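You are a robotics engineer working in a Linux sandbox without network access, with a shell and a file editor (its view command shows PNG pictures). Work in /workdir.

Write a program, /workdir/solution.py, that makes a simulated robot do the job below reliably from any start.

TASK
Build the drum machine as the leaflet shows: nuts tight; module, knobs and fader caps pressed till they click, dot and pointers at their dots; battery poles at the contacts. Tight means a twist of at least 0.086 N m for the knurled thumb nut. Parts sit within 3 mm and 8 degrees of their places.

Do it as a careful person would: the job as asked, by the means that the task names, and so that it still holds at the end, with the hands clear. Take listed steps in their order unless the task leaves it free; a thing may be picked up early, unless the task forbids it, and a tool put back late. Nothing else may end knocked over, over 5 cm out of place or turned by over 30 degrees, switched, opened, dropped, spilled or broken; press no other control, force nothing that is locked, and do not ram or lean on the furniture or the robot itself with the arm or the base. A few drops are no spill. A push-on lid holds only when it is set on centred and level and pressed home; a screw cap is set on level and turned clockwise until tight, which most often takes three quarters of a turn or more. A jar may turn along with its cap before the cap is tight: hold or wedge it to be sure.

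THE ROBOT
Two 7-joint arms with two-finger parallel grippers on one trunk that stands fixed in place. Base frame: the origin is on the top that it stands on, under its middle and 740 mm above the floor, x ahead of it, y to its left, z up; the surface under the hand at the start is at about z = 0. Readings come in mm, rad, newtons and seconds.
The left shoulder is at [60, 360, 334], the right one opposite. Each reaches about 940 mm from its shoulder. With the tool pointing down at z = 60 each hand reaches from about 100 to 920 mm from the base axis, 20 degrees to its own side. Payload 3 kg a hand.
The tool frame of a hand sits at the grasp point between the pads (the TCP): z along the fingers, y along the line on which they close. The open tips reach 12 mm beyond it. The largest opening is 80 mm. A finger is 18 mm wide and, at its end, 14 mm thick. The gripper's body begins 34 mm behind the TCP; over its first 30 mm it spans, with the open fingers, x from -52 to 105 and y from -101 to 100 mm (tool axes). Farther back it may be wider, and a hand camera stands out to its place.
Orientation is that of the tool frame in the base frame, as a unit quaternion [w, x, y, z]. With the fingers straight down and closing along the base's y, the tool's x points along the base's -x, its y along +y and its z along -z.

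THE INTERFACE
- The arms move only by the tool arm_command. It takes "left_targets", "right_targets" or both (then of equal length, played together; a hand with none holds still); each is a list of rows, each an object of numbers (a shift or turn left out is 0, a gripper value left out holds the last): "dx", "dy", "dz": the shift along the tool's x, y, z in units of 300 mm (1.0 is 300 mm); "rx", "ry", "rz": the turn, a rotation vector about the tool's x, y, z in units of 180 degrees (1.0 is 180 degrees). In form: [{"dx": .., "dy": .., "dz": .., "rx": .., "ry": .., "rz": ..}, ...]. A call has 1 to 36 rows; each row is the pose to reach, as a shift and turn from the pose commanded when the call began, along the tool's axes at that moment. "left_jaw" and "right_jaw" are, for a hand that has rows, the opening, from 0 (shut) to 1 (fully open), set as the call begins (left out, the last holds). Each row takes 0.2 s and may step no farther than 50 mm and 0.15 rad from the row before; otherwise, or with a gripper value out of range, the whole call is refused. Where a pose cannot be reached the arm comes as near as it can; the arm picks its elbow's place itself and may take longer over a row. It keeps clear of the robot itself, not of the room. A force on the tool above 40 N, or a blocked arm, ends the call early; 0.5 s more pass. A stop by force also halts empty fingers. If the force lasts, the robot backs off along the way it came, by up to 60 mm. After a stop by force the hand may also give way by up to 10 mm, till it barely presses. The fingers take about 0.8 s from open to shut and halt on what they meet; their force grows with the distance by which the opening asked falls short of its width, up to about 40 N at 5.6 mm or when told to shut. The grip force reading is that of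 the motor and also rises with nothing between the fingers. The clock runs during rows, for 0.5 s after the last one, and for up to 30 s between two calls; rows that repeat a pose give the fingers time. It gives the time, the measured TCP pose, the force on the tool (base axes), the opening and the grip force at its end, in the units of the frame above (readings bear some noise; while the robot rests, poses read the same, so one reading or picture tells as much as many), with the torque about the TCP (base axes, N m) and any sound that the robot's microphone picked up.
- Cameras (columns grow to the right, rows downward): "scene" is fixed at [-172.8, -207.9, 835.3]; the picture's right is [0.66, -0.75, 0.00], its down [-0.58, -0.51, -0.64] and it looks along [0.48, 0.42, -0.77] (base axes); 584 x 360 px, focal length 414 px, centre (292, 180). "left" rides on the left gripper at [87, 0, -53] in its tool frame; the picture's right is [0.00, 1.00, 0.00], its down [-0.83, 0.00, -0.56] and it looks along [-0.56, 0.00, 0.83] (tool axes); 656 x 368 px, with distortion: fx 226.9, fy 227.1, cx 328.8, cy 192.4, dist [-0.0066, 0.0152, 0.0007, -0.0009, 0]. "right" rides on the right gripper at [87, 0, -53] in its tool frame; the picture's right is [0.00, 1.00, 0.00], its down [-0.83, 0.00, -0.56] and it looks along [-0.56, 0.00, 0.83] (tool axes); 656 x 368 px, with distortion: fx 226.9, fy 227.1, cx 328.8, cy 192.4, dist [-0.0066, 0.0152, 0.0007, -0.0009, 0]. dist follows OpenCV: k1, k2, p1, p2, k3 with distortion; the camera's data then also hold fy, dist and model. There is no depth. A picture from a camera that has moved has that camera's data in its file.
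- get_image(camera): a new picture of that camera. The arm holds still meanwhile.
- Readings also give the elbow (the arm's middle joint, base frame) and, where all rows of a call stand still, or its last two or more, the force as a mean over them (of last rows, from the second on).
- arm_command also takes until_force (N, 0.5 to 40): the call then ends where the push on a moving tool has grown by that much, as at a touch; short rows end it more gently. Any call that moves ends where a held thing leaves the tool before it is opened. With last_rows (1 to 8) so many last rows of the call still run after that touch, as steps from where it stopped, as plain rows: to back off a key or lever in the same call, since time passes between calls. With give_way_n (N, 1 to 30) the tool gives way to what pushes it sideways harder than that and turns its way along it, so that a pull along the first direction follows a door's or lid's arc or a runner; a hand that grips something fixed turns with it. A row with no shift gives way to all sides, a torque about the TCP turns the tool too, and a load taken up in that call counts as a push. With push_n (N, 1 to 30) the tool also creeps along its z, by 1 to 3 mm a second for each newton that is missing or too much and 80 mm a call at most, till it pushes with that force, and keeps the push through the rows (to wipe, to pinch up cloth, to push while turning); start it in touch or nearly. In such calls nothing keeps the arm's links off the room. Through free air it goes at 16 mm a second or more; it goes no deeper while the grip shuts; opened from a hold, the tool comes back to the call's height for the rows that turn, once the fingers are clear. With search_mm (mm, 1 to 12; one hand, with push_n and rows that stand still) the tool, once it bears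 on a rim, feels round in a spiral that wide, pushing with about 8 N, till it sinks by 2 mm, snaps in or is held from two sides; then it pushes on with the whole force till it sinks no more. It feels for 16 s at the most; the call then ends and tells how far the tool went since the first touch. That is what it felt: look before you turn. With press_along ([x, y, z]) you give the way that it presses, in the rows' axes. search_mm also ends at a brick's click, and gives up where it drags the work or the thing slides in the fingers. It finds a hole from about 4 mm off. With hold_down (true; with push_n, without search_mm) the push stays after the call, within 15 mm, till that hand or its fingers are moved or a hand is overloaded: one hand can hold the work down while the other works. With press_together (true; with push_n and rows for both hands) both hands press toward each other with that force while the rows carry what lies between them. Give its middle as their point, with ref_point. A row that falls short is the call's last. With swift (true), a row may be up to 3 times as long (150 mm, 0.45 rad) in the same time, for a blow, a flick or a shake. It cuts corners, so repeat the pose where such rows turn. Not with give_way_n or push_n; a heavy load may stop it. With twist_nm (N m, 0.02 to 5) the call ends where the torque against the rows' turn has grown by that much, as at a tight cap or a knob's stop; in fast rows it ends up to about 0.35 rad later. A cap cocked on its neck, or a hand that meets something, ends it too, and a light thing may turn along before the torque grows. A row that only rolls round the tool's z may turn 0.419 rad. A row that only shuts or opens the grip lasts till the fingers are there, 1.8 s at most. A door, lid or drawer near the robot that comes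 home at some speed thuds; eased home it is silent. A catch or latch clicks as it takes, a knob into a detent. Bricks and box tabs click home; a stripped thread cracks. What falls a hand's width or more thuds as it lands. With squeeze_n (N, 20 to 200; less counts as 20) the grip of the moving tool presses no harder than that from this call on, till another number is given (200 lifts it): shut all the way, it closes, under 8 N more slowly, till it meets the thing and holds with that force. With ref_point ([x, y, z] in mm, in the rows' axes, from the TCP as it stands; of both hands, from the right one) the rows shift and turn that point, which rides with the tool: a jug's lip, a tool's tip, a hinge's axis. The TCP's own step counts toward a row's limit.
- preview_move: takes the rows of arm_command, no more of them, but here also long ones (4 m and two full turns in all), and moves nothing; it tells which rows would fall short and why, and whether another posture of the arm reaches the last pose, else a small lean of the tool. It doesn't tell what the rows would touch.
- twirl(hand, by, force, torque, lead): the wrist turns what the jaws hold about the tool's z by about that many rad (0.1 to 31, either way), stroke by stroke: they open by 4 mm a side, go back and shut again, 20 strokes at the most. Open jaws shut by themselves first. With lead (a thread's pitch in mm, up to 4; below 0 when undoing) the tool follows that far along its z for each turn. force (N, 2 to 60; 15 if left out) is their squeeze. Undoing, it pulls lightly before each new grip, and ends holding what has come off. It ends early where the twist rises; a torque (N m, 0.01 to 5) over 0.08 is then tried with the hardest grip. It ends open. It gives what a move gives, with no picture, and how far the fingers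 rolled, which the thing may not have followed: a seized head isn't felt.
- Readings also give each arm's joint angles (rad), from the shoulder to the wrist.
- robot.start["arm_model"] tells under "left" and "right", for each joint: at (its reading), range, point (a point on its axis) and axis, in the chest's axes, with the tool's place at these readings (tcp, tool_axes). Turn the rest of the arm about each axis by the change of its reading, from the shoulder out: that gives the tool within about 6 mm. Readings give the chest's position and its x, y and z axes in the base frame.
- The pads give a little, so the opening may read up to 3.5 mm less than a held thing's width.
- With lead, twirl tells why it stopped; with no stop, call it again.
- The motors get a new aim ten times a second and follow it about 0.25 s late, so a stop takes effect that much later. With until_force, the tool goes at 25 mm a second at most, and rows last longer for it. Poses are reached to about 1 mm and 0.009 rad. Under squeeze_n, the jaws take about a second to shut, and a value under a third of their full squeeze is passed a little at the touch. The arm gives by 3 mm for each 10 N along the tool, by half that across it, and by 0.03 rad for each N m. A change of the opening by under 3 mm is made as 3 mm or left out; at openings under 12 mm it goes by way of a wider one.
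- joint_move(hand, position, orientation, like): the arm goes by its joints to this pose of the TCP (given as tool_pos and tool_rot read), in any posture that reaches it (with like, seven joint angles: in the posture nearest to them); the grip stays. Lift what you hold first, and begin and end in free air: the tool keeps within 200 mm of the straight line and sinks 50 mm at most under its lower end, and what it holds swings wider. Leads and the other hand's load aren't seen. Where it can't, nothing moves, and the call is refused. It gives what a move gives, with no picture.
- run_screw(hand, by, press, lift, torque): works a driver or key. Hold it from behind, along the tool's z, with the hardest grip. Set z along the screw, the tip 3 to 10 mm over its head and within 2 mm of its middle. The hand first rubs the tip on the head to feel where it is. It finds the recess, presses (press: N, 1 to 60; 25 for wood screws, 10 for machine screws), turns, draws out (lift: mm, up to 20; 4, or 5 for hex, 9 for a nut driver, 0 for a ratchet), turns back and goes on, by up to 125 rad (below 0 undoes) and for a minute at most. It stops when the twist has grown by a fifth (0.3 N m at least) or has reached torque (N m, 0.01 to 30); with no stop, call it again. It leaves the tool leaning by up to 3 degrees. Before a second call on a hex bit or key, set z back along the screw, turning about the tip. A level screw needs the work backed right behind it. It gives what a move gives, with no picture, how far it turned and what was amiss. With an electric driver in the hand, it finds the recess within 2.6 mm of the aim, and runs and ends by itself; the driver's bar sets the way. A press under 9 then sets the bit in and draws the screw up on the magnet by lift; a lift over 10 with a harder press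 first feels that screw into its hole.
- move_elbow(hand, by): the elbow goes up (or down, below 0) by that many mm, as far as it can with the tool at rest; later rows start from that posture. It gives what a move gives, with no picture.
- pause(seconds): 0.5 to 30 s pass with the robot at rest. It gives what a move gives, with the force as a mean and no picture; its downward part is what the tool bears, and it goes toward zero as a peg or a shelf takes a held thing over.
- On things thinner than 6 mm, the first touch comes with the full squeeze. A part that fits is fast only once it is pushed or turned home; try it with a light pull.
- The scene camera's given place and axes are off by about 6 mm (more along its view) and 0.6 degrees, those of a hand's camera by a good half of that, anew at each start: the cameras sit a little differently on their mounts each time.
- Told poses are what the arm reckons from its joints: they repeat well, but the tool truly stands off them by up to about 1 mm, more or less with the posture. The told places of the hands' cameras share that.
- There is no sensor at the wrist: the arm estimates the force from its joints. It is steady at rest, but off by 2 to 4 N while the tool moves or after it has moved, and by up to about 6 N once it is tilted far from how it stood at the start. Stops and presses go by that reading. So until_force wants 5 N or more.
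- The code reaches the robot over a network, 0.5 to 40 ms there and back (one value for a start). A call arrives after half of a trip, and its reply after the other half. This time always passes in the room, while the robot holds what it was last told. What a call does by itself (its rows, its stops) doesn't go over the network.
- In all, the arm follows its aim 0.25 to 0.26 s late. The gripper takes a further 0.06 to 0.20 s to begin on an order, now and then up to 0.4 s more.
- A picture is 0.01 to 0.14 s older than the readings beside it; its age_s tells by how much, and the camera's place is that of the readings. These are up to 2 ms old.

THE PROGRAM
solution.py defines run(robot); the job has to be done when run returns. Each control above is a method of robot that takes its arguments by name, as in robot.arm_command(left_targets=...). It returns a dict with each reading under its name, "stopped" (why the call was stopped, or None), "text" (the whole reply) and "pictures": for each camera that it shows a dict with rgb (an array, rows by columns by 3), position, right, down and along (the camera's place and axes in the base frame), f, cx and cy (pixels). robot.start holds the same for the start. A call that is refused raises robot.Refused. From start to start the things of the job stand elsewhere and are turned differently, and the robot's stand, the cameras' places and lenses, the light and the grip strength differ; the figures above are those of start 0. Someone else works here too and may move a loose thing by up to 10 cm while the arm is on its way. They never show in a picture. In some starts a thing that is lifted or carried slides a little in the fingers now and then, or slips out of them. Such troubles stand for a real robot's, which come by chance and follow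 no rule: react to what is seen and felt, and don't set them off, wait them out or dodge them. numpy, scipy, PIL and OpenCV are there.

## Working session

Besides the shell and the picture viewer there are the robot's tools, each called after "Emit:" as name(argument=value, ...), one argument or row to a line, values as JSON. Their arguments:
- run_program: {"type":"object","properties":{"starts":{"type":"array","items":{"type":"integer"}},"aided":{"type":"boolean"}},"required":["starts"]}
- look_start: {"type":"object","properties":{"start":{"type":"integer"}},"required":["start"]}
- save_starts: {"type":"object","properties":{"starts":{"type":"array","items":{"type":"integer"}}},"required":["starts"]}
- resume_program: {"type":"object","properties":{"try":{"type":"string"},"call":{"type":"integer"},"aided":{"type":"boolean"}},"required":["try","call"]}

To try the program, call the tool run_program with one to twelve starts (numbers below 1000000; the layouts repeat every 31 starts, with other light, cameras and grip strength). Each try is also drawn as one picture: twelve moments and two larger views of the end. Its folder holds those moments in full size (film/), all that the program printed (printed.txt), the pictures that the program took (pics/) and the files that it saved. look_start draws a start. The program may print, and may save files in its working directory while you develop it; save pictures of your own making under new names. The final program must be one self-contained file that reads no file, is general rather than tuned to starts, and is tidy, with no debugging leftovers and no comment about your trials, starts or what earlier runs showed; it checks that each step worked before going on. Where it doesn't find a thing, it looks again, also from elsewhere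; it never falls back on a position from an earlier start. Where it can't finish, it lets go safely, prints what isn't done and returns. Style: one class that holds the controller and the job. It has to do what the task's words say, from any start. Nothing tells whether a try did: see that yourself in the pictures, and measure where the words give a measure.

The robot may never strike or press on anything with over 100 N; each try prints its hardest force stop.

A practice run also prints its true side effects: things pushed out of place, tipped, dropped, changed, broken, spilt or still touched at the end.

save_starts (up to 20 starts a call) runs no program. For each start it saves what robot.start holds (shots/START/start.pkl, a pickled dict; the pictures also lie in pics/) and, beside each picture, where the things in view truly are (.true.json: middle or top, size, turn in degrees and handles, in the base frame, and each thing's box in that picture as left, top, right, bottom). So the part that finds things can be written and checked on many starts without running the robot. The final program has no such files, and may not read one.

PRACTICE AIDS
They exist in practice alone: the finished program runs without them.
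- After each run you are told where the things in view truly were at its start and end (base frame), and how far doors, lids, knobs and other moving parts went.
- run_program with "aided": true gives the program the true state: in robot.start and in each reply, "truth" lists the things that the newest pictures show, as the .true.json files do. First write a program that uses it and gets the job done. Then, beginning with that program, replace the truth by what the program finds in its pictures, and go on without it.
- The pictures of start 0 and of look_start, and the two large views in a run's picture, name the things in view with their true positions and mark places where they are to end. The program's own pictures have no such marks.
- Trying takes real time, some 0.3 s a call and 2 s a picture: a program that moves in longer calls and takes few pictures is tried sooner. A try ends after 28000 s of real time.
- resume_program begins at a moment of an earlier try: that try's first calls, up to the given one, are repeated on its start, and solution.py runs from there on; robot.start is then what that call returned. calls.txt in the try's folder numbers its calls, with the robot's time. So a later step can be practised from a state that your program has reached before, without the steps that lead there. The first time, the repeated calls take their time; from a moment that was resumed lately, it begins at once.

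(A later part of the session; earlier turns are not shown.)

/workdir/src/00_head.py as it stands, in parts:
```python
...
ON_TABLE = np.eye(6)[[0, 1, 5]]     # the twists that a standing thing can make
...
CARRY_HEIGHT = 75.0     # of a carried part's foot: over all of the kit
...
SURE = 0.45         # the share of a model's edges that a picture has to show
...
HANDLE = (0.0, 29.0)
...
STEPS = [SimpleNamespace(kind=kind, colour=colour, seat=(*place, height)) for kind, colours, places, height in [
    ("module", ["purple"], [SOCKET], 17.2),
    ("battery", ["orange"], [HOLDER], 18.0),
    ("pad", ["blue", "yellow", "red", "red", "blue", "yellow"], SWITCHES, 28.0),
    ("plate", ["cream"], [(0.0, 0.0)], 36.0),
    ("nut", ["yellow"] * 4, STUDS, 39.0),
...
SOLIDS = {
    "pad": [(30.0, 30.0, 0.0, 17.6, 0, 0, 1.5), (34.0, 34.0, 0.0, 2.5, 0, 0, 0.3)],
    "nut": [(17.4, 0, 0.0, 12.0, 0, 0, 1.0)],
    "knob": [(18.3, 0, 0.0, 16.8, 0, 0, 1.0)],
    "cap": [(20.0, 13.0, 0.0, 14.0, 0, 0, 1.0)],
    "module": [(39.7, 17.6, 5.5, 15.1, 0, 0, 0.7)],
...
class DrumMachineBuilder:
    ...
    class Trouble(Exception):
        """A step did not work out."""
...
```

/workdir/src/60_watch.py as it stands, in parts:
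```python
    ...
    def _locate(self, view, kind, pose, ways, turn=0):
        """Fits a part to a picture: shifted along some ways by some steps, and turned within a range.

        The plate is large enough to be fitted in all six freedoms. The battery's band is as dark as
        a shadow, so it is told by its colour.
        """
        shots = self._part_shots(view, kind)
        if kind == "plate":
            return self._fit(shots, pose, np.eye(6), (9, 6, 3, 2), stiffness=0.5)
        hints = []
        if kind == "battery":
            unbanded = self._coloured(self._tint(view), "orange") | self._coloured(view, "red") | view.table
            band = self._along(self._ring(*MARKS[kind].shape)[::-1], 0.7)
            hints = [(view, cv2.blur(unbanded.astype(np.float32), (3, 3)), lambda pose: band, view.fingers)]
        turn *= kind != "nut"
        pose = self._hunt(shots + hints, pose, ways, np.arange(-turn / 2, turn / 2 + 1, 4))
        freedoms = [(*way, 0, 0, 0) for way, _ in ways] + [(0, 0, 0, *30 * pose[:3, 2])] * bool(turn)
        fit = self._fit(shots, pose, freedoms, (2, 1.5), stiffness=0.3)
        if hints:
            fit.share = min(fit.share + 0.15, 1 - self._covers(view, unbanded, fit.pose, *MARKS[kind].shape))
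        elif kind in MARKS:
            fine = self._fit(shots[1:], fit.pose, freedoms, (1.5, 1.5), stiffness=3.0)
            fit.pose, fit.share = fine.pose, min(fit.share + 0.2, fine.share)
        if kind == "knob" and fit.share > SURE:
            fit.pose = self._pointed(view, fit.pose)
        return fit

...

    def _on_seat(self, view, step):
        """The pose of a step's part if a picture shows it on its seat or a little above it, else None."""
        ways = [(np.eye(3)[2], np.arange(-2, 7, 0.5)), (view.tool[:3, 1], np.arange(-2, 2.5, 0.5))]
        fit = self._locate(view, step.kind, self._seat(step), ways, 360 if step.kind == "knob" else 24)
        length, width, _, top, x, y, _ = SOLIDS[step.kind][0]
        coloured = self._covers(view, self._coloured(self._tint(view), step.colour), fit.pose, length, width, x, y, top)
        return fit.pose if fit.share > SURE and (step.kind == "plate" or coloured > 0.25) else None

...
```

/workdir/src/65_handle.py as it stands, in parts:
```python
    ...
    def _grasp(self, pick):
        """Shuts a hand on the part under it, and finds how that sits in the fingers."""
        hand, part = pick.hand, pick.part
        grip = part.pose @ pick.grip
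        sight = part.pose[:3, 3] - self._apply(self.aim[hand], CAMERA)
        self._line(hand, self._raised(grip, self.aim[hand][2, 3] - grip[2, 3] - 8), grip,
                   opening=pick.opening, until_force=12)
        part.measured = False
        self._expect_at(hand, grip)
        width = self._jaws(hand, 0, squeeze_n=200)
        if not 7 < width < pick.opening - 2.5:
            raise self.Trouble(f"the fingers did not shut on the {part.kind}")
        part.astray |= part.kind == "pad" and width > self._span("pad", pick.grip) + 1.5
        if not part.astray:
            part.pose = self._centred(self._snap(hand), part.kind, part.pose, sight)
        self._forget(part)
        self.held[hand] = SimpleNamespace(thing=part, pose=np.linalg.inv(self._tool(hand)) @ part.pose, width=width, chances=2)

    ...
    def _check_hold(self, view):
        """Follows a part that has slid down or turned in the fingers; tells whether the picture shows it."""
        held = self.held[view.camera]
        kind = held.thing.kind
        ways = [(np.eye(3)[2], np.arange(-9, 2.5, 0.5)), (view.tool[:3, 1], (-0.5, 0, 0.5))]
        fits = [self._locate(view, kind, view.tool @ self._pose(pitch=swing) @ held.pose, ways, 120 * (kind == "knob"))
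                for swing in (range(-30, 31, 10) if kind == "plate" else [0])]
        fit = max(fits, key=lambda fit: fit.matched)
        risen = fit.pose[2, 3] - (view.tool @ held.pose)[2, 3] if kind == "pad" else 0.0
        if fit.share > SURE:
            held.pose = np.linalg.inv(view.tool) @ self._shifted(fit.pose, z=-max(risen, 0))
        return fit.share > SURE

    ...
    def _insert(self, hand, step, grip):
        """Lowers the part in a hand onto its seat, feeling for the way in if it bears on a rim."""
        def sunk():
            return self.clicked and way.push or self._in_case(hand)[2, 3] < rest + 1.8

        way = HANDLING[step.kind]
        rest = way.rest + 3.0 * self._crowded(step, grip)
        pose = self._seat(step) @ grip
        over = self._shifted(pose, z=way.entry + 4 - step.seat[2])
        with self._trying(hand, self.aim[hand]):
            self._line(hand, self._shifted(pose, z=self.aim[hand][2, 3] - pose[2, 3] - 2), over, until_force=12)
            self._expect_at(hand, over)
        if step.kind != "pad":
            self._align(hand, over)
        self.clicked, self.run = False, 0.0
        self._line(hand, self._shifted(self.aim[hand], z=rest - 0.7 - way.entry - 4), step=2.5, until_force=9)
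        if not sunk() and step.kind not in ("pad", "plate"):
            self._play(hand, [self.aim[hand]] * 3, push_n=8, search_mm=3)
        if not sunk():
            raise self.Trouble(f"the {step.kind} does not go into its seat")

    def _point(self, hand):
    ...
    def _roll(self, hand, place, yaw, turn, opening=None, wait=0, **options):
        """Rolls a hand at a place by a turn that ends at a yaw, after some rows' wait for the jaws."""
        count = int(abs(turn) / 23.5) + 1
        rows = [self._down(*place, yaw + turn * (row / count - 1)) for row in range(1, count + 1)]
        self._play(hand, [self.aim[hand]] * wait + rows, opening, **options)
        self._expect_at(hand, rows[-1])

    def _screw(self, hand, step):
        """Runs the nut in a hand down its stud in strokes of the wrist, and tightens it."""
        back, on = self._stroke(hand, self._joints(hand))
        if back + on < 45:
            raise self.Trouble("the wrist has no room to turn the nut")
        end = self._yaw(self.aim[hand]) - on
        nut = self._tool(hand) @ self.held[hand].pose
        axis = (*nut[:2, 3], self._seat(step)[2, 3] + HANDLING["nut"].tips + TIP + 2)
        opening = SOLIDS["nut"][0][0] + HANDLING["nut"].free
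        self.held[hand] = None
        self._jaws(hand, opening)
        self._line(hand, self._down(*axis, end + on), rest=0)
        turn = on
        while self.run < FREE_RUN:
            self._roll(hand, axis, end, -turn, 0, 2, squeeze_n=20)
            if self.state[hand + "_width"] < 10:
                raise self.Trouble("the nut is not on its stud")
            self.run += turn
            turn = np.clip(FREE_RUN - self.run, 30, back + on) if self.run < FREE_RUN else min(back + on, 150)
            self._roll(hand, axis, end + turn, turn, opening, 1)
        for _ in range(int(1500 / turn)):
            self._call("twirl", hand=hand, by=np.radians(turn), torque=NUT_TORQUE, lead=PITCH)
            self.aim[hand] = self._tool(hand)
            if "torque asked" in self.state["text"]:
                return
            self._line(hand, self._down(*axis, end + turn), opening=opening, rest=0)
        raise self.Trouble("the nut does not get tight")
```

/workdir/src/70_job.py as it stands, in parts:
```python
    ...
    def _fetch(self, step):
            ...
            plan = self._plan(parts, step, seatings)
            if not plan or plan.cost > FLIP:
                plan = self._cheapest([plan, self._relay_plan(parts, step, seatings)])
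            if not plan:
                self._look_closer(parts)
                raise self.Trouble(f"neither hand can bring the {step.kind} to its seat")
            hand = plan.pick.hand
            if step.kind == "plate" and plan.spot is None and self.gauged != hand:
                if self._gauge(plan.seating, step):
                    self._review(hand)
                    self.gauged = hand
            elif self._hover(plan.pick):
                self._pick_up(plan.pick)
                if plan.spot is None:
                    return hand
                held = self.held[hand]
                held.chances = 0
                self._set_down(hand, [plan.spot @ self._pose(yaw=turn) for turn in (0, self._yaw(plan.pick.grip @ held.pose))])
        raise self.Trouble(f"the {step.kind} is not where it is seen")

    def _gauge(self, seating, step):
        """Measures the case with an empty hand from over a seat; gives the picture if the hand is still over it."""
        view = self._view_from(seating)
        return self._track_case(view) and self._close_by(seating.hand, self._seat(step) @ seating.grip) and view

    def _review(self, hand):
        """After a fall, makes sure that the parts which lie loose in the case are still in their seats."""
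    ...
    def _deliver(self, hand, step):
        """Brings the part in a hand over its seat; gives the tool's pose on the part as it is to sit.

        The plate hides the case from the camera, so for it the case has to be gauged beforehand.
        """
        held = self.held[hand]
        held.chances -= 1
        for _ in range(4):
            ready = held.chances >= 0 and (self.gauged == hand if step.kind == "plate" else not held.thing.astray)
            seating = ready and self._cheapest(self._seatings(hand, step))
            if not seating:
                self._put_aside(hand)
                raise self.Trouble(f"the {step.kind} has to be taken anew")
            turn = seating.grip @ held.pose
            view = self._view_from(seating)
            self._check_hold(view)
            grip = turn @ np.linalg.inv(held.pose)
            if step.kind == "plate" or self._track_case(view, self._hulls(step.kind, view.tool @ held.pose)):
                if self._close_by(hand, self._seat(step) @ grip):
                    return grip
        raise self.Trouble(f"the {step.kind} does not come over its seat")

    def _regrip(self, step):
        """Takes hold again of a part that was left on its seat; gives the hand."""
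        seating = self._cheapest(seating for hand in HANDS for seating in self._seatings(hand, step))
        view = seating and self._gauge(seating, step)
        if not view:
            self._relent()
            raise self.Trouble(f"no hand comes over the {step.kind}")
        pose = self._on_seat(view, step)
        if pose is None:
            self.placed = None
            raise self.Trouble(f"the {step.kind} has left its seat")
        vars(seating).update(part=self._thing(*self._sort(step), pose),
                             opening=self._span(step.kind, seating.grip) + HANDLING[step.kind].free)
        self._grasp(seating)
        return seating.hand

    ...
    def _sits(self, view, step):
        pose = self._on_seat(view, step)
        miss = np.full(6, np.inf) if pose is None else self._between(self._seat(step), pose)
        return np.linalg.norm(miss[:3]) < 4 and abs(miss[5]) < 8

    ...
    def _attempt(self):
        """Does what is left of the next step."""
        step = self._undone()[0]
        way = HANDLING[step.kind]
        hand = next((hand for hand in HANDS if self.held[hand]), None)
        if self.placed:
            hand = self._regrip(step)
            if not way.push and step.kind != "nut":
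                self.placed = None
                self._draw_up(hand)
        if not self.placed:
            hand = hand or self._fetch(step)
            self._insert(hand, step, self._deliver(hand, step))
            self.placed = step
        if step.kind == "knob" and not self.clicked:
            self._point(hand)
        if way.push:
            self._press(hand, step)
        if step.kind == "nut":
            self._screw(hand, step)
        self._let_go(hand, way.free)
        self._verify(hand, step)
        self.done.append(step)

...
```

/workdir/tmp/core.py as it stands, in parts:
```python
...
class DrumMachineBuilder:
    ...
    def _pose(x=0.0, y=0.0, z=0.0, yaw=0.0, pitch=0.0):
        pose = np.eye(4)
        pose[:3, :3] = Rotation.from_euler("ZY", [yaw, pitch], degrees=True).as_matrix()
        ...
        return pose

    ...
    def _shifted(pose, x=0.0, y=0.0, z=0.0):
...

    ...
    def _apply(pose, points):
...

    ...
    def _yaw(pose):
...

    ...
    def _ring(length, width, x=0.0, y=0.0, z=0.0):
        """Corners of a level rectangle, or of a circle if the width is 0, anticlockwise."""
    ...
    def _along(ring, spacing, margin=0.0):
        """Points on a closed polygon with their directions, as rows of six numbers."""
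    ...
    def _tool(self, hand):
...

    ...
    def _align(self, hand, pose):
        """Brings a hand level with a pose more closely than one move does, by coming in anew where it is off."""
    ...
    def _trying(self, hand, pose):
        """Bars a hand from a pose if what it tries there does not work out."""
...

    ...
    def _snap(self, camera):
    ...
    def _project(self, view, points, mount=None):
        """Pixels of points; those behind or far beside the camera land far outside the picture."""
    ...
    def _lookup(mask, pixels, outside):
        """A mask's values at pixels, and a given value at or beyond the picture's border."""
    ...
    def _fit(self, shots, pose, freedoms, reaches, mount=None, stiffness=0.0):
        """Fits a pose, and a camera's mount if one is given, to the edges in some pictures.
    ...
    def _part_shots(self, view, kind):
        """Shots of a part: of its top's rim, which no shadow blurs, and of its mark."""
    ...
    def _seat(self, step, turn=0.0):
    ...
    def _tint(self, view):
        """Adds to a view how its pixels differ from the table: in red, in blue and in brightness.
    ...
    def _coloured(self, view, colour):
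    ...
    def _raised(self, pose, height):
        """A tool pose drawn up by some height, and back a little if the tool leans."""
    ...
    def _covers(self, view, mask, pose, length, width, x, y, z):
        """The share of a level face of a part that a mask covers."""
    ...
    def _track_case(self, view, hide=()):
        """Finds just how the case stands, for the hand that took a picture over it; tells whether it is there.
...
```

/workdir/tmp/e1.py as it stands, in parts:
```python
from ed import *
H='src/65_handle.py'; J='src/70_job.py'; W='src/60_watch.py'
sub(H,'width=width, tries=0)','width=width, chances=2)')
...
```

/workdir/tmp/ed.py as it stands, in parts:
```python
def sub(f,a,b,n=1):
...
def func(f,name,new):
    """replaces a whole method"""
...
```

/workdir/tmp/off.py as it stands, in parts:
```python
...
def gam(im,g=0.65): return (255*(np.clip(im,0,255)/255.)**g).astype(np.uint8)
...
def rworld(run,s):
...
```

```bash
cd /workdir && cat > tmp/p50.py <<'EOF'
from ed import *
H='src/65_handle.py'; W='src/60_watch.py'; J='src/70_job.py'
sub(H,'''            part.pose = self._centred(self._snap(hand), part.kind, part.pose, sight)''','''            part.pose = self._centred(hand, part.kind, part.pose, sight)''')
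func(H,'_centred','''
    def _centred(self, hand, kind, pose, sight):
        """The pose of a part that the fingers have shut on, given the line of sight on which it was seen before.

        They hide too much of a pad for a picture to add anything.
        """
        tool = self._tool(hand)
        across = tool[:3, 1]
        middle = self._apply(pose, (*HANDLE, 0) if kind == "plate" else (0, 0, 0))
        pose = self._shifted(pose, *(across * (across @ (tool[:3, 3] - middle))))
        ways = [(sight / np.linalg.norm(sight), np.arange(-2.5, 3, 0.5)), (across, (-0.5, 0, 0.5))]
        fit = kind != "pad" and self._locate(self._snap(hand), kind, pose, ways, 64 * (kind == "knob"))
        return fit.pose if fit and fit.share > SURE else pose
''')
sub(H,'''        risen = fit.pose[2, 3] - (view.tool @ held.pose)[2, 3] if kind == "pad" else 0.0
''','')
sub(H,'''self._shifted(fit.pose, z=-max(risen, 0))''','fit.pose')
sub(H,'''        if step.kind != "pad":
            self._align(hand, over)''','''        self._align(hand, over)''')
sub(J,'''            self._check_hold(view)
            grip''','''            if step.kind != "pad":
                self._check_hold(view)
            grip''')
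sub(W,'''        fit = self._locate(view, step.kind, self._seat(step), ways, 360 if step.kind == "knob" else 24)
''','''        fit = (self._level_pad(view, self._seat(step)) if step.kind == "pad"
               else self._locate(view, step.kind, self._seat(step), ways, 360 if step.kind == "knob" else 24))
''')
sub(W,'''    def _on_seat(self''','''    def _level_pad(self, view, seat):
        """The fit of a pad on a seat; it has no share if the picture looks more like one that is cocked on its switch."""
        shots = self._part_shots(view, "pad")
        cocked = [self._fit(shots, seat @ self._pose(yaw=yaw) @ self._pose(2.6, 0, 3, pitch=9), ON_TABLE, (3, 2, 1.5), stiffness=1.0)
                  for yaw in range(0, 360, 90)]
        fit = self._fit(shots, seat, ON_TABLE, (2.5, 1.5), stiffness=1.0)
        fit.share *= fit.share > max(other.share for other in cocked) - 0.15
        return fit

    def _on_seat(self''')
sub(J,'''            self.placed = None
            raise self.Trouble(f"the {step.kind} has left its seat")''','''            self.placed, self.lost = None, SimpleNamespace(thing=step, hand=seating.hand)
            raise self.Trouble(f"the {step.kind} has left its seat")''')
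sub(H,'''        if not sunk():
            raise self.Trouble(f"the {step.kind} does not go''','''        if not sunk():
            self.shaken |= step.kind == "plate"
            raise self.Trouble(f"the {step.kind} does not go''')
sub(H,'''        end = self._yaw(self.aim[hand]) - on
''','''        if self.run:
            back, on = np.array([back, on]) * min(80 / (back + on), 1)
        end = self._yaw(self.aim[hand]) - on
''')
sub(H,'''            self._roll(hand, axis, end, -turn, 0, 2, squeeze_n=20)
            if self.state[hand + "_width"] < 10:
                raise self.Trouble("the nut is not on its stud")
            self.run += turn
''','''            self.run += turn
            self._roll(hand, axis, end, -turn, 0, 2, squeeze_n=20)
            if self.state[hand + "_width"] < 10:
                raise self.Trouble("the nut is not on its stud")
''')
sub(H,'''"""Runs the nut in a hand down its stud in strokes of the wrist, and tightens it."""''','''"""Runs the nut in a hand down its stud in strokes of the wrist, shorter ones after a hitch, and tightens it."""''')
sub(J,'''            self._screw(hand, step)
''','''            with self._trying(hand, self._raised(self.aim[hand], CARRY_HEIGHT - way.rest)):
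                self._screw(hand, step)
''')
EOF
cd tmp && python3 p50.py && cd .. && grep -n "def _review" -A12 src/70_job.py; cat src/48_find.py
```

```text
47:    def _review(self, hand):
48-        """After a fall, makes sure that the parts which lie loose in the case are still in their seats."""
49-        steps = [step for step in self.done if self.shaken and not HANDLING[step.kind].push]
50-        for view in self._circle([hand], self.case.pose, 3) if steps else []:
51-            steps = [step for step in steps if not self._sits(view, step)]
52-        self.shaken = False
53-        self.done = [step for step in self.done if step not in steps]
54-        if steps:
55-            raise self.Trouble(f"the {steps[0].kind} has been knocked out of its seat")
56-
57-    def _deliver(self, hand, step):
58-        """Brings the part in a hand over its seat; gives the tool's pose on the part as it is to sit.
59-
    # ------------------------------------------------------------------ finding things

    def _tint(self, view):
        """Adds to a view how its pixels differ from the table: in red, in blue and in brightness.

        The three are logarithms, and the first two, taken against green, give hue and saturation.
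        """
        if hasattr(view, "tint"):
            return view
        logs = np.log(view.rgb + 6)
        tint = np.dstack([logs[..., 0] - logs[..., 1], logs[..., 2] - logs[..., 1], logs.mean(2)])
        if view.camera not in self.table_tint:
            counts, reds, blues = np.histogram2d(tint[..., 0].ravel(), tint[..., 1].ravel(), 40,
                                                 [(-0.35, 0.02), (-0.6, -0.1)])
            red, blue = np.unravel_index(ndimage.gaussian_filter(counts, 1.5).argmax(), counts.shape)
            like = np.hypot(tint[..., 0] - reds[red], tint[..., 1] - blues[blue]) < 0.07
            self.table_tint[view.camera] = np.median(tint[like], 0)
        view.tint = tint = tint - self.table_tint[view.camera]
        view.fingers = self._finger_mask(view)
        like = np.hypot(tint[..., 0], tint[..., 1]) < 0.09
        if like.mean() > 0.1:
            tint[..., 2] -= np.median(tint[like, 2])
        cast = np.minimum(tint[..., :2] @ SHADOW_CAST, -0.24 * tint[..., 2]).clip(0, 0.3)
        tint[..., :2] -= cast[..., None] * SHADOW_CAST
        view.saturation = np.hypot(tint[..., 0], tint[..., 1])
        view.hue = np.degrees(np.arctan2(tint[..., 1], tint[..., 0]))
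        view.table = (view.saturation < 0.09) & (np.abs(tint[..., 2] + 0.3) < 0.95) & ~view.fingers
        view.table = cv2.medianBlur(view.table.astype(np.uint8), 3) > 0
        return view

    def _coloured(self, view, colour):
        if colour == "black":
            grey = (view.saturation < 0.3) & ~view.table & ~view.fingers
            return ndimage.binary_dilation(grey & (view.tint[..., 2] < -0.2), iterations=3, mask=grey)
        low, high, least = COLOURS[colour]
        mask = ((view.hue - low) % 360 < high - low) & (view.saturation > least) & ~view.fingers
        if colour == "cream":
            return mask & (view.saturation < 0.35) & (view.tint[..., 2] > 0.1)
        return mask & ~self._coloured(view, "red") if colour == "orange" else mask

    def _blobs(self, view, colour, shown=True, filled=0.6):
        """The patches of a colour, each with its convex outline and the share of table around it."""
        size = int(np.clip(2 * view.focal[0] / view.centre[2], 1, 4))
        kernel = cv2.getStructuringElement(cv2.MORPH_ELLIPSE, (2 * size + 1,) * 2)
        mask = cv2.morphologyEx((self._coloured(view, colour) & shown).astype(np.uint8), cv2.MORPH_CLOSE, kernel)
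        mask = cv2.morphologyEx(mask, cv2.MORPH_OPEN, cv2.getStructuringElement(cv2.MORPH_CROSS, (3, 3)))
        for contour in cv2.findContours(mask, cv2.RETR_LIST, cv2.CHAIN_APPROX_SIMPLE)[0]:
            hull = cv2.convexHull(contour)[:, 0].astype(np.float32)
            area = cv2.contourArea(hull)
            if area > 14 and -cv2.contourArea(contour, oriented=True) > filled * area:
                moments = cv2.moments(hull)
                middle = np.array([moments["m10"], moments["m01"]]) / moments["m00"]
                rim = self._along(np.c_[hull - middle, np.zeros(len(hull))], 2.0)[:, :2]
                rim += rim / np.linalg.norm(rim, axis=1, keepdims=True) * (2.5 + size)
                free = self._lookup(view.table, middle + rim, False).mean()
                yield SimpleNamespace(hull=hull, area=area, middle=middle, free=free)

    def _match(self, view, blob, kind, level=0.0):
        """The pose in which a part that stands at some level covers a patch best, and how well."""
        corners = self._corners(*SOLIDS[kind])
        inside = corners.mean(0)
        place = self._backproject(view, blob.middle, level + inside[2])
        best = 0.0, None
        for yaw in range(0, SYMMETRY[kind] or 1, 6):
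            pose = self._pose(yaw=yaw)
            pose[:3, 3] = place - pose[:3, :3] @ inside
            hull = cv2.convexHull(self._project(view, self._apply(pose, corners)).astype(np.float32))
            area = cv2.contourArea(hull)
            if not 0.35 < blob.area / max(area, 1) < 2.2:
                break
            common = cv2.intersectConvexConvex(hull, blob.hull)[0]
            best = max(best, (common / (area + blob.area - common), pose), key=lambda pair: pair[0])
        return best

    def _sightings(self, view, sorts=STOCK):
        """The small parts that a view shows on the table."""
        self._tint(view)
        held = self.held.get(view.camera)
        load = self._hulls(held.thing.kind, view.tool @ held.pose) if held else []
        covered = self._paint(view, self._hulls("case", self.case.pose, BULK) + load)
        found = []
        for colour in sorted({colour for _, colour in sorts}):
            for blob in self._blobs(view, colour):
                if self._lookup(covered, blob.middle, False):
                    continue
                for kind in [kind for kind, own in sorts if own == colour and blob.free > 0.3]:
                    cover, pose = self._match(view, blob, kind)
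                    if cover > 0.45:
                        found.append(SimpleNamespace(kind=kind, colour=colour, pose=pose, view=view,
                                                     score=cover * min(1.0, 0.3 + blob.free)))
        return found

    def _parts_in(self, views, sorts=STOCK):
        """The small parts that several views agree on, the surest first."""
        sightings = sorted((seen for view in views for seen in self._sightings(view, sorts)),
                           key=lambda seen: -seen.score)
        parts = []
        while sightings:
            part = sightings[0]
            same = [seen for seen in sightings if self._sort(seen) == self._sort(part) and self._apart(seen, part) < 16]
            sightings = [seen for seen in sightings if not any(seen is other for other in same)]
            weights = [seen.score * (seen.view.centre[2] / np.linalg.norm(seen.view.centre - seen.pose[:3, 3])) ** 4
                       for seen in same]
            place = np.average([seen.pose[:3, 3] for seen in same], 0, weights)
            part = self._thing(*self._sort(part), same[np.argmax(weights)].pose.copy(), sum(seen.score for seen in same))
            part.pose[:3, 3] = place
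            for view in views:
                pixel = self._project(view, place + [0, 0, 8])
                if not any(seen.view is view for seen in same) and not self._lookup(view.fingers, pixel, True):
                    part.score -= 0.6 if self._lookup(view.table, pixel, False) else 0.2
            parts.append(part)
        kept = []
        for part in sorted(parts, key=lambda part: -part.score - (part.kind == "battery")):
            if part.score > 0.3 and all(self._distance(other, part.pose[:3, 3]) > 6 for other in kept):
                kept.append(part)
        return kept

    @staticmethod
    def _thing(kind, colour, pose, score=1.0):
        """A thing of the kit.

        doubts counts the close looks that did not bear it out. It is astray if it does not stand
        upright on the table, and axis is what it was last tipped about.
        """
        return SimpleNamespace(kind=kind, colour=colour, pose=pose, score=score, measured=False, doubts=0,
                               astray=False, axis=np.zeros(3))

    @staticmethod
    def _sort(part):
        return part.kind, part.colour

    @staticmethod
    def _apart(one, other):
        return np.linalg.norm(one.pose[:2, 3] - other.pose[:2, 3])

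    def _grid(self, height):
        """The middles of the map's cells, at a height."""
        cells = np.moveaxis(np.indices(MAP_SHAPE), 0, -1) * MAP_CELL + MAP_CORNER
        return np.dstack([cells, np.full(MAP_SHAPE, height)])

    def _rectangles(self, views, length, width, height, count):
        """The poses in which a rectangle at some height best fills a gap in the table that views show."""
        grid = self._grid(height)
        pixels = [self._project(self._tint(view), grid) for view in views]
        table = np.sum([self._lookup(view.table, at, False) for view, at in zip(views, pixels)], 0)
        seen = np.sum([~self._lookup(view.fingers, at, True) for view, at in zip(views, pixels)], 0)
        filled = np.maximum((seen - 3 * table) / np.maximum(seen, 1), -1).astype(np.float32)
        around = np.moveaxis(np.indices((71, 71)) - 35, 0, -1) * MAP_CELL
        yaws = np.arange(0, 180, 3)
        scores = []
        for yaw in yaws:
            out = (np.abs(around @ self._pose(yaw=yaw)[:2, :2]) - [length / 2, width / 2]).max(2)
            kernel = np.where(out < -20, 0.15, np.clip(-out / 5, -1, 1) * (out < 15)).astype(np.float32)
            scores.append(cv2.filter2D(filled, -1, kernel / np.abs(kernel).sum()))
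        best = np.max(scores, 0)
        peaks = np.argwhere((best == ndimage.maximum_filter(best, 9)) & (best > 0.3))
        peaks = sorted(map(tuple, peaks), key=lambda cell: -best[cell])[:count]
        return [self._pose(*grid[cell][:2], 0.0, yaws[np.argmax(scores, 0)[cell]]) for cell in peaks]

    def _find_large(self, kind, views):
        """The empty case or the loose plate: the best fit among the gaps of its size, or None."""
        length, width, height = (234.0, 186.0, 30.0) if kind == "case" else (208.0, 180.0, 3.0)
        fits = []
        for guess in self._rectangles(views, length, width, height, 6):
            showing = sorted(views, key=lambda view: -self._showing(view, guess))[:2]
            for view in showing:
                shots = self._case_shots(view) if kind == "case" else self._part_shots(view, kind)
                fits += [self._fit(shots, guess @ self._pose(yaw=yaw), ON_TABLE, (7, 5, 3, 2, 2)) for yaw in (0, 180)]
        best = max(fits, key=lambda fit: fit.share * fit.matched, default=None)
        return self._thing(kind, "cream", best.pose, best.share) if best and best.share > 0.55 else None

    def _showing(self, view, pose):
        """How much of a large thing a view shows, and how squarely."""
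        points = self._apply(pose, [(x, y, 20) for x in range(-100, 101, 40) for y in range(-80, 81, 40)])
        shown = ~self._lookup(self._tint(view).fingers, self._project(view, points), True)
        return shown.mean() ** 2 * view.centre[2] / np.linalg.norm(view.centre - pose[:3, 3])

    def _carve(self, views):
        """Takes out of the map all that lies on or above the lines of sight to the bare table."""
        for view in views:
            patches = ndimage.label(ndimage.binary_erosion(self._tint(view).table, np.ones((3, 3))))[0]
            bare = (patches > 0) & (np.bincount(patches.ravel())[patches] > 2500)
            cells = np.argwhere(self.solid)
            points = np.c_[cells[:, 1:] * MAP_CELL + MAP_CORNER, MAP_LEVELS[cells[:, 0]]]
            passed = self._lookup(bare, self._project(view, points), False) & (points[:, 2] < view.centre[2] - 30)
            self.solid[tuple(cells[passed].T)] = False
            self.solid = np.logical_and.accumulate(self.solid)
        ground = self._grid(0.0)
        depths = np.flatnonzero((~self.solid[0]).sum(1) >= 12)
        self.wall = max(self.wall, ground[depths.max(initial=0), 0, 0])
        own = ground[..., 0] < 60
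        for arm in self.arms.values():
            own |= np.linalg.norm(ground[..., :2] - arm.shoulder[:2], axis=2) < 100
        self.solid[:, own | (np.linalg.norm(ground, axis=2) < 90)] = False
        self._unmap(self._things())
        self._slope_leaflets(ground[..., 0])
        self._unmap([])

    def _unmap(self, things):
        """Takes things of the kit out of the map, and works out the distances to what is left in it."""
        ground = self._grid(0.0)
        for thing in things:
            small = thing.kind in SYMMETRY
            covered = self._distance(thing, ground) < (14 if small else 22)
            footprint = self._distance(thing, ground + [0, 0, 8]) < 3
            patches = ndimage.label(self.solid[0])[0]
            own = np.isin(patches, patches[footprint]) & self.solid[0]
            if small and (self._distance(thing, ground[own]) < 25).all():
                covered &= ~self.solid[0]
                covered |= own
            elif small and self.solid[MAP_LEVELS == 30][0][covered].sum() > footprint.sum():
                covered &= ~self.solid[MAP_LEVELS == 70][0]
            self.solid[:, covered] = False
        for level, solid in zip(self.distances, self.solid):
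            level[:] = (cv2.distanceTransform((~solid).astype(np.uint8), cv2.DIST_L2, 5) - 0.5) * MAP_CELL

    def _mapped(self, part):
        """The height of what the map holds at a part's place."""
        row, column = np.clip(np.round((part.pose[:2, 3] - MAP_CORNER) / MAP_CELL).astype(int), 0, np.array(MAP_SHAPE) - 1)
        return MAP_LEVELS[self.solid[:, row, column]].max(initial=0)

    def _slope_leaflets(self, depth):
        """Cuts the map back to the leaning faces of the leaflets, known by their long, straight feet."""
        before_wall = self.solid[0, depth[:, 0] < self.wall - 45]
        fronts = depth[np.maximum(len(before_wall) - np.logical_and.accumulate(before_wall[::-1]).sum(0), 0), 0]
        places, counts = np.unique(fronts[(fronts > 300) & (fronts < self.wall - 100)], return_counts=True)
        if counts.max(initial=0) > 20:
            foot = places[counts.argmax()]
            along = ndimage.binary_closing(np.abs(fronts - foot) <= 15, np.ones(12))
            along = ndimage.binary_opening(along, np.ones(30))
            face = (depth - foot + 5) / np.tan(np.radians(LEAFLET_LEAN))
            self.solid[(MAP_LEVELS[:, None, None] > np.maximum(face - 5, 0)) & (depth > foot - 16) & along] = False
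```

```bash
cd /workdir && cat > tmp/p51.py <<'EOF'
from ed import *
J='src/70_job.py'
sub(J,'''                if self._gauge(plan.seating, step):
                    self._review(hand)
                    self.gauged = hand
''','''                self._review(hand)
                self.gauged = hand if self._gauge(plan.seating, step) else None
''')
sub(J,'''"""After a fall, makes sure that''','''"""After a mishap, makes sure that''')
sub(J,'''            steps = [step for step in steps if not self._sits(view, step)]
''','''            if self._track_case(view):
                steps = [step for step in steps if not self._sits(view, step)]
''')
sub(J,'''has been knocked out of its seat''','''is out of its seat''')
EOF
cd tmp && python3 p51.py && cd .. && ./build.sh && cat > tmp/t107.py <<'EOF'
from off import *
import glob
for d in sorted(glob.glob('/workdir/runs/04[1267]_start*')):
    run,s=d.split('/')[-1].split('_start'); s=int(s)
    b,V=rworld(run,s)
    for k in V.meta:
        if k.done!=8 or k.placed or k.held or k.tag.startswith(('hover','grasp','search','examine')): continue
        v=V[k.index]; b.case.pose=v.case; b.mount[v.camera]=v.mount; b._find_case=lambda h:None; b.done=STEPS[:8]
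        if np.linalg.norm(v.tool[:2,3]-v.case[:2,3])>90: continue
        ok=b._track_case(v)
        print(run,s,k.index,k.tag,ok,round(v.tool[2,3]),''.join('.' if b._sits(v,t) else 'X' for t in STEPS[1:8]), [round(b._level_pad(v,b._seat(t)).share,2) for t in STEPS[2:8]],[t['tilt'] for t in k.truth or [] if 'pad' in t['name'] and t['tilt']])
EOF
cd tmp && python3 t107.py 2>&1 | sed 's/np.float64//g' | cut -c1-150
```

```text
2182 solution.py
041 101 61 verify pad True 93 ....... [(1.0), (1.0), (0.97), (1.0), (1.0), (0.95)] []
041 117 94 setdown True 93 ....... [(1.0), (0.95), (1.0), (1.0), (0.98), (0.95)] []
041 117 95 setdown True 115 ....... [(1.0), (1.0), (1.0), (1.0), (1.0), (1.0)] []
041 117 96 setdown True 115 ....... [(1.0), (1.0), (0.94), (1.0), (1.0), (1.0)] []
041 117 97 setdown True 115 ....... [(1.0), (1.0), (1.0), (1.0), (1.0), (0.97)] []
041 119 110 verify pad True 92 ....... [(1.0), (0.94), (0.89), (1.0), (0.91), (0.81)] []
041 119 111 verify pad True 115 ....... [(1.0), (1.0), (1.0), (1.0), (1.0), (0.98)] []
041 119 112 verify pad True 115 X...... [(1.0), (1.0), (0.98), (0.94), (1.0), (1.0)] []
041 119 113 verify pad True 115 ....... [(1.0), (1.0), (0.98), (1.0), (1.0), (0.98)] []
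041 121 87 setdown True 93 ....... [(1.0), (0.97), (0.94), (1.0), (0.64), (0.75)] []
042 124 62 setdown True 92 ....... [(1.0), (0.92), (0.73), (1.0), (0.98), (0.94)] []
042 126 55 setdown True 93 ....... [(1.0), (0.98), (0.97), (1.0), (0.94), (0.81)] []
042 126 57 recover True 92 X...... [(0.97), (0.97), (0.92), (0.86), (0.91), (0.92)] []
042 126 63 setdown True 92 ....... [(1.0), (1.0), (1.0), (0.89), (0.98), (1.0)] []
042 134 66 setdown True 93 ....... [(1.0), (0.73), (0.89), (1.0), (0.98), (0.81)] []
042 136 76 setdown True 92 ....... [(1.0), (1.0), (1.0), (0.89), (0.98), (1.0)] []
046 155 68 setdown True 92 ....... [(1.0), (1.0), (0.97), (1.0), (0.64), (0.86)] []
046 165 69 setdown True 93 ....... [(1.0), (1.0), (0.97), (1.0), (0.73), (0.72)] []
046 171 58 verify pad True 92 ....... [(1.0), (0.94), (0.95), (1.0), (0.69), (0.84)] []
046 188 59 setdown True 92 ....... [(1.0), (1.0), (1.0), (0.89), (0.97), (1.0)] []
047 190 71 verify pad True 93 ..X.... [(1.0), (0.0), (1.0), (1.0), (0.88), (1.0)] [9]
047 190 77 recover True 92 ..X.... [(1.0), (0.0), (1.0), (0.91), (0.78), (1.0)] [9]
047 190 82 recover True 92 ..X.... [(1.0), (0.0), (1.0), (0.78), (0.89), (1.0)] [9]
047 190 87 recover True 92 ..X.... [(1.0), (0.0), (1.0), (1.0), (0.92), (1.0)] [9]
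047 190 92 recover True 93 ..X.... [(1.0), (0.0), (1.0), (1.0), (0.97), (1.0)] [9]
047 190 97 recover True 92 ..X.... [(1.0), (0.0), (1.0), (1.0), (0.91), (1.0)] [9]
047 190 102 recover True 92 ..X.... [(1.0), (0.0), (1.0), (0.91), (0.83), (1.0)] [9]
047 190 107 recover True 93 ..X.... [(1.0), (0.0), (1.0), (0.89), (0.78), (1.0)] [9]
047 190 112 recover True 92 ..X.... [(1.0), (0.0), (1.0), (0.8), (0.89), (1.0)] [9]
047 190 117 recover True 92 ..X.... [(1.0), (0.0), (1.0), (1.0), (0.94), (1.0)] [9]
047 190 122 recover True 92 ....... [(1.0), (1.0), (1.0), (0.78), (0.86), (1.0)] []
047 192 68 setdown True 92 ...X... [(1.0), (0.97), (0.94), (1.0), (0.81), (1.0)] []
047 195 63 verify pad True 92 X..X... [(1.0), (0.97), (1.0), (0.91), (0.8), (1.0)] []
047 204 61 setdown True 93 ....... [(1.0), (0.97), (0.91), (1.0), (0.75), (0.95)] []
047 206 59 verify pad True 93 ....... [(0.83), (1.0), (1.0), (0.77), (0.98), (1.0)] []
047 208 65 verify pad True 93 X..X... [(0.78), (0.97), (1.0), (0.75), (0.8), (1.0)] []
047 209 55 setdown True 93 ....... [(1.0), (1.0), (1.0), (0.98), (0.75), (1.0)] []
047 210 84 setdown True 93 ....... [(1.0), (0.91), (0.86), (1.0), (0.7), (0.83)] []
047 210 85 setdown True 116 ....... [(1.0), (1.0), (1.0), (1.0), (0.91), (0.98)] []
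047 210 86 setdown True 115 ....... [(0.98), (0.83), (0.97), (1.0), (0.97), (1.0)] []
047 210 87 setdown True 115 ....X.X [(0.81), (0.97), (1.0), (1.0), (1.0), (1.0)] []
```

```bash
cd /workdir/tmp && cat > t108.py <<'EOF'
from off import *
ims=[]
for s,i in ((192,68),(195,63),(208,65),(210,87)):
    b,V=rworld(47,s); v=V[i]; b.case.pose=v.case; b.mount[v.camera]=v.mount; b._find_case=lambda h:None; b.done=STEPS[:8]; b._track_case(v); b._tint(v)
    out=[]
    for t in STEPS[1:8]:
        S=b._seat(t); l,w,_,top,x,y,_=SOLIDS[t.kind][0]
        px=b._project(v,b._apply(S,b._along(b._ring(.65*l,.65*w,x,y,top),1.)[:,:3]))
        hid=b._lookup(v.fingers,px,True)
        out.append((t.colour,round(float(b._covers(v,b._coloured(v,t.colour),S,l,w,x,y,top)),2),round(float(hid.mean()),2),round(float(np.median(b._lookup(v.hue,px,0)[~hid]))),round(float(np.median(b._lookup(v.saturation,px,0)[~hid])),2)))
    print(s,out); ims.append(gam(v.raw,.8)[...,::-1])
cv2.imwrite('a.png',np.vstack([np.hstack(ims[:2]),np.hstack(ims[2:])]))
EOF
python3 t108.py
```

```text
numpy/_core/fromnumeric.py:3860: RuntimeWarning: Mean of empty slice.
  return _methods._mean(a, axis=axis, dtype=dtype,
numpy/_core/_methods.py:144: RuntimeWarning: invalid value encountered in divide
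  ret = ret.dtype.type(ret / rcount)
Traceback (most recent call last):
  File "/workdir/tmp/t108.py", line 10, in <module>
    out.append((t.colour,round(float(b._covers(v,b._coloured(v,t.colour),S,l,w,x,y,top)),2),round(float(hid.mean()),2),round(float(np.median(b._lookup(v.hue,px,0)[~hid]))),round(float(np.median(b._lookup(v.saturation,px,0)[~hid])),2)))
                                                                                                                       ~~~~~^^^^^^^^^^^^^^^^^^^^^^^^^^^^^^^^^^^^^^^^^^^^^^^
ValueError: cannot convert float NaN to integer
```

View /workdir/tmp/a.png

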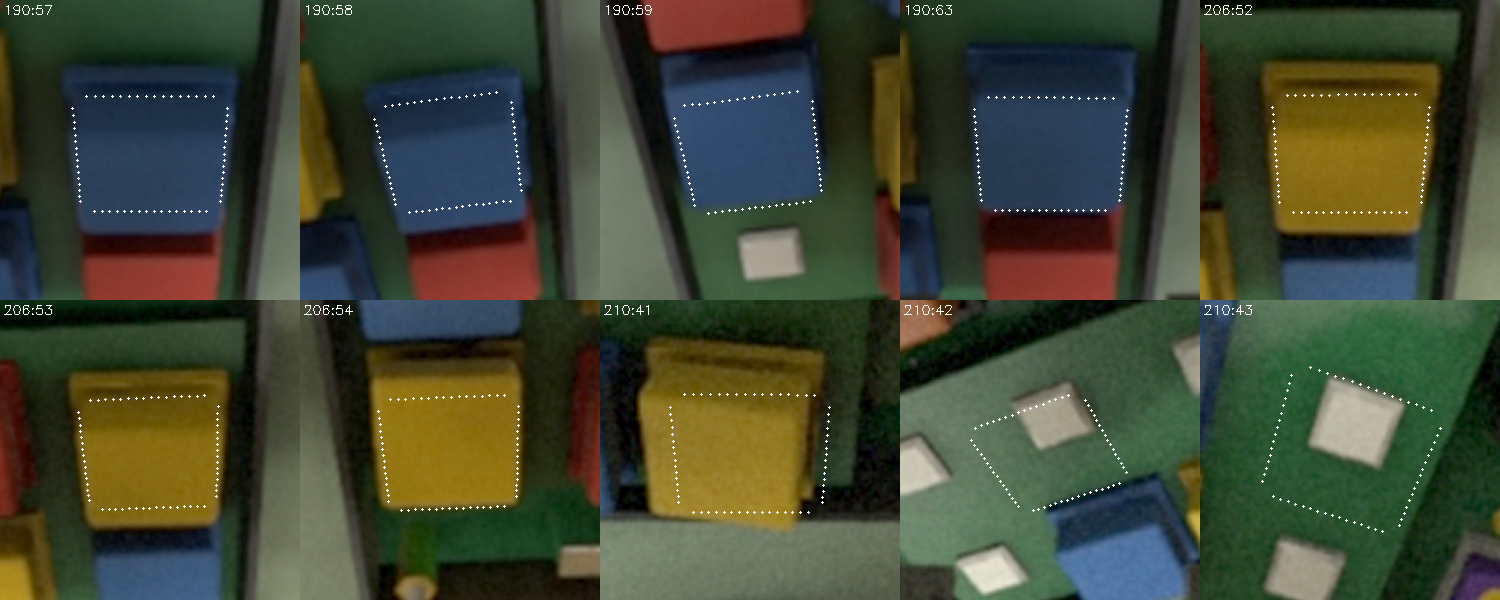

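```bash
cd /workdir/tmp && sed -i 's/round(float(np.median(b._lookup(v.hue,px,0)\[~hid\])))/round(float(np.median(b._lookup(v.hue,px,0))))/; s/b._lookup(v.saturation,px,0)\[~hid\]/b._lookup(v.saturation,px,0)/' t108.py && python3 t108.py
```

```text
192 [('orange', 0.27, 0.0, -54, 1.36), ('blue', 1.0, 0.0, 116, 0.77), ('yellow', 1.0, 0.0, -75, 1.39), ('red', 0.0, 1.0, 19, 0.6), ('red', 1.0, 0.0, 5, 1.26), ('blue', 1.0, 0.0, 116, 0.76), ('yellow', 1.0, 0.0, -77, 1.49)]
195 [('orange', 0.18, 0.0, -59, 1.58), ('blue', 1.0, 0.0, 114, 0.78), ('yellow', 1.0, 0.0, -76, 1.56), ('red', 0.22, 0.78, 18, 0.57), ('red', 1.0, 0.0, 5, 1.21), ('blue', 1.0, 0.0, 117, 0.79), ('yellow', 1.0, 0.0, -77, 1.51)]
208 [('orange', 0.24, 0.0, -60, 1.6), ('blue', 1.0, 0.0, 113, 0.75), ('yellow', 1.0, 0.0, -76, 1.44), ('red', 0.0, 1.0, 7, 1.18), ('red', 1.0, 0.0, 7, 1.13), ('blue', 1.0, 0.0, 116, 0.78), ('yellow', 1.0, 0.0, -76, 1.43)]
210 [('orange', 0.54, 0.0, -43, 1.02), ('blue', 1.0, 0.0, 113, 0.77), ('yellow', 1.0, 0.0, -74, 1.29), ('red', 1.0, 0.0, 6, 1.25), ('red', 0.25, 0.75, 6, 1.17), ('blue', 1.0, 0.0, 117, 0.83), ('yellow', 0.28, 0.72, -64, 0.6)]
```

View /workdir/tmp/a.png

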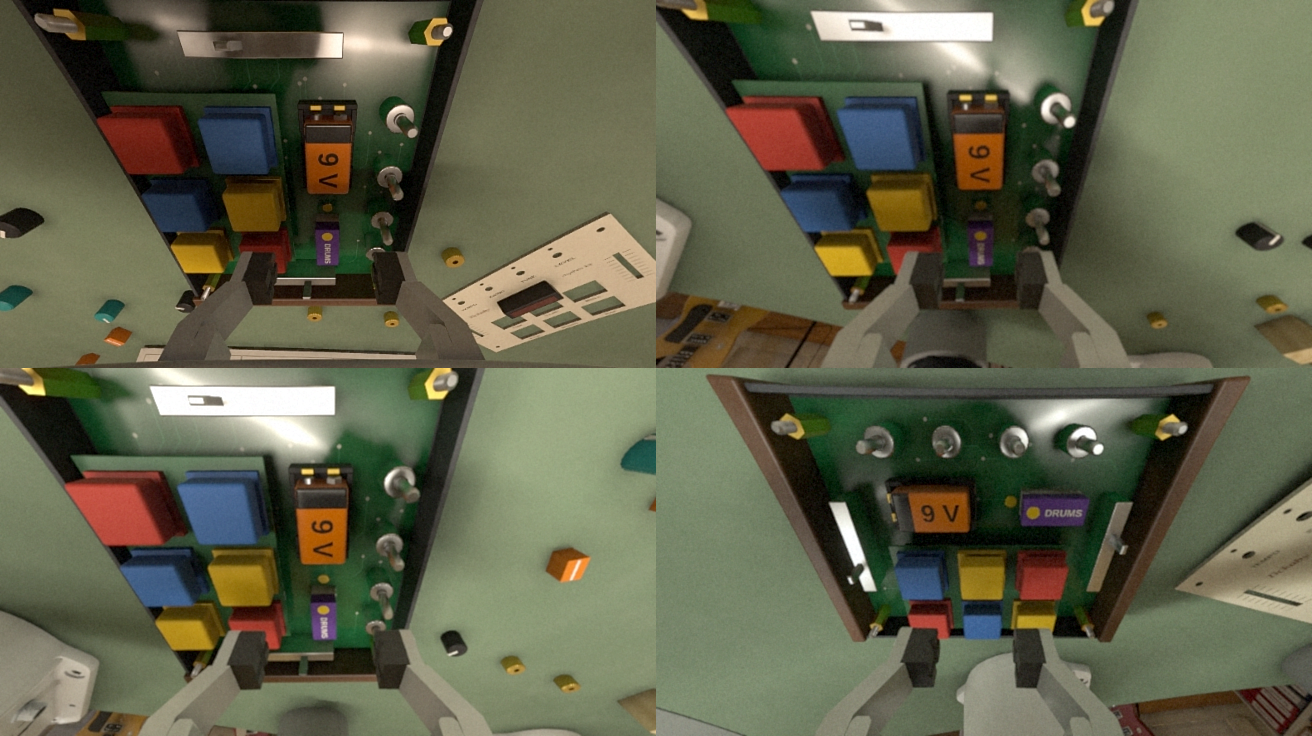

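```bash
cd /workdir/tmp && cat t62.py; (time python3 t62.py) > t62_old.txt 2>&1; python3 - <<'EOF'
from ed import *
sub('src/48_find.py','np.arctan2(tint[..., 1], tint[..., 0])','np.arctan2(np.maximum(tint[..., 1], -0.9), tint[..., 0])')
EOF
cd .. && ./build.sh && cd tmp && (time python3 t62.py) > t62_new.txt 2>&1; cut -c1-200 t62_old.txt | tail -40; diff t62_old.txt t62_new.txt | cut -c1-200 | head -60; python3 t108.py
```

```text
from off import *
from collections import Counter
ALL=pickle.load(open('truth_all.pkl','rb'))
for s in map(int,sys.argv[1:]):
    b,V=world(s); V=[v for v in V if v.tag=='survey' and v.centre[2]>400][:12]
    P=b._parts_in(V); n=Counter(); out=[]; extra=[]
    for p in P:
        n[b._sort(p)]+=1
        c=[t for t in ALL[s] if p.kind in t['name'] and (p.kind not in('pad','knob') or p.colour in t['name'])]
        d=min([np.hypot(*(np.array(t['centre'][:2])-p.pose[:2,3])) for t in c],default=999)
        if n[b._sort(p)]>STOCK[b._sort(p)]: extra.append(f"{p.colour} {p.kind} {p.pose[:2,3].round()} s{p.score:.1f}")
        elif p.colour=='black' or p.score<2 or 5<d<30: out.append(f"{p.colour[:3]} {p.kind} d{d:.0f} s{p.score:.1f}")
    print(s,len(V),'missing',dict(Counter(STOCK)-n),out,'EXTRA',extra)
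2182 solution.py

real	0m0.429s
user	0m0.581s
sys	0m0.040s
2,4c2,4
< real	0m0.429s
< user	0m0.581s
< sys	0m0.040s
---
> real	0m0.416s
> user	0m0.554s
> sys	0m0.060s
192 [('orange', 0.72, 0.0, -48, 1.36), ('blue', 1.0, 0.0, 116, 0.77), ('yellow', 1.0, 0.0, -69, 1.39), ('red', 0.0, 1.0, 19, 0.6), ('red', 1.0, 0.0, 5, 1.26), ('blue', 1.0, 0.0, 116, 0.76), ('yellow', 1.0, 0.0, -69, 1.49)]
195 [('orange', 0.78, 0.0, -47, 1.58), ('blue', 1.0, 0.0, 114, 0.78), ('yellow', 1.0, 0.0, -68, 1.56), ('red', 0.22, 0.78, 18, 0.57), ('red', 1.0, 0.0, 5, 1.21), ('blue', 1.0, 0.0, 117, 0.79), ('yellow', 1.0, 0.0, -69, 1.51)]
208 [('orange', 0.78, 0.0, -48, 1.6), ('blue', 1.0, 0.0, 113, 0.75), ('yellow', 1.0, 0.0, -69, 1.44), ('red', 0.0, 1.0, 7, 1.18), ('red', 1.0, 0.0, 7, 1.13), ('blue', 1.0, 0.0, 116, 0.78), ('yellow', 1.0, 0.0, -68, 1.43)]
210 [('orange', 0.77, 0.0, -43, 1.02), ('blue', 1.0, 0.0, 113, 0.77), ('yellow', 1.0, 0.0, -68, 1.29), ('red', 1.0, 0.0, 6, 1.25), ('red', 0.25, 0.75, 6, 1.17), ('blue', 1.0, 0.0, 117, 0.83), ('yellow', 0.28, 0.72, -64, 0.6)]
```

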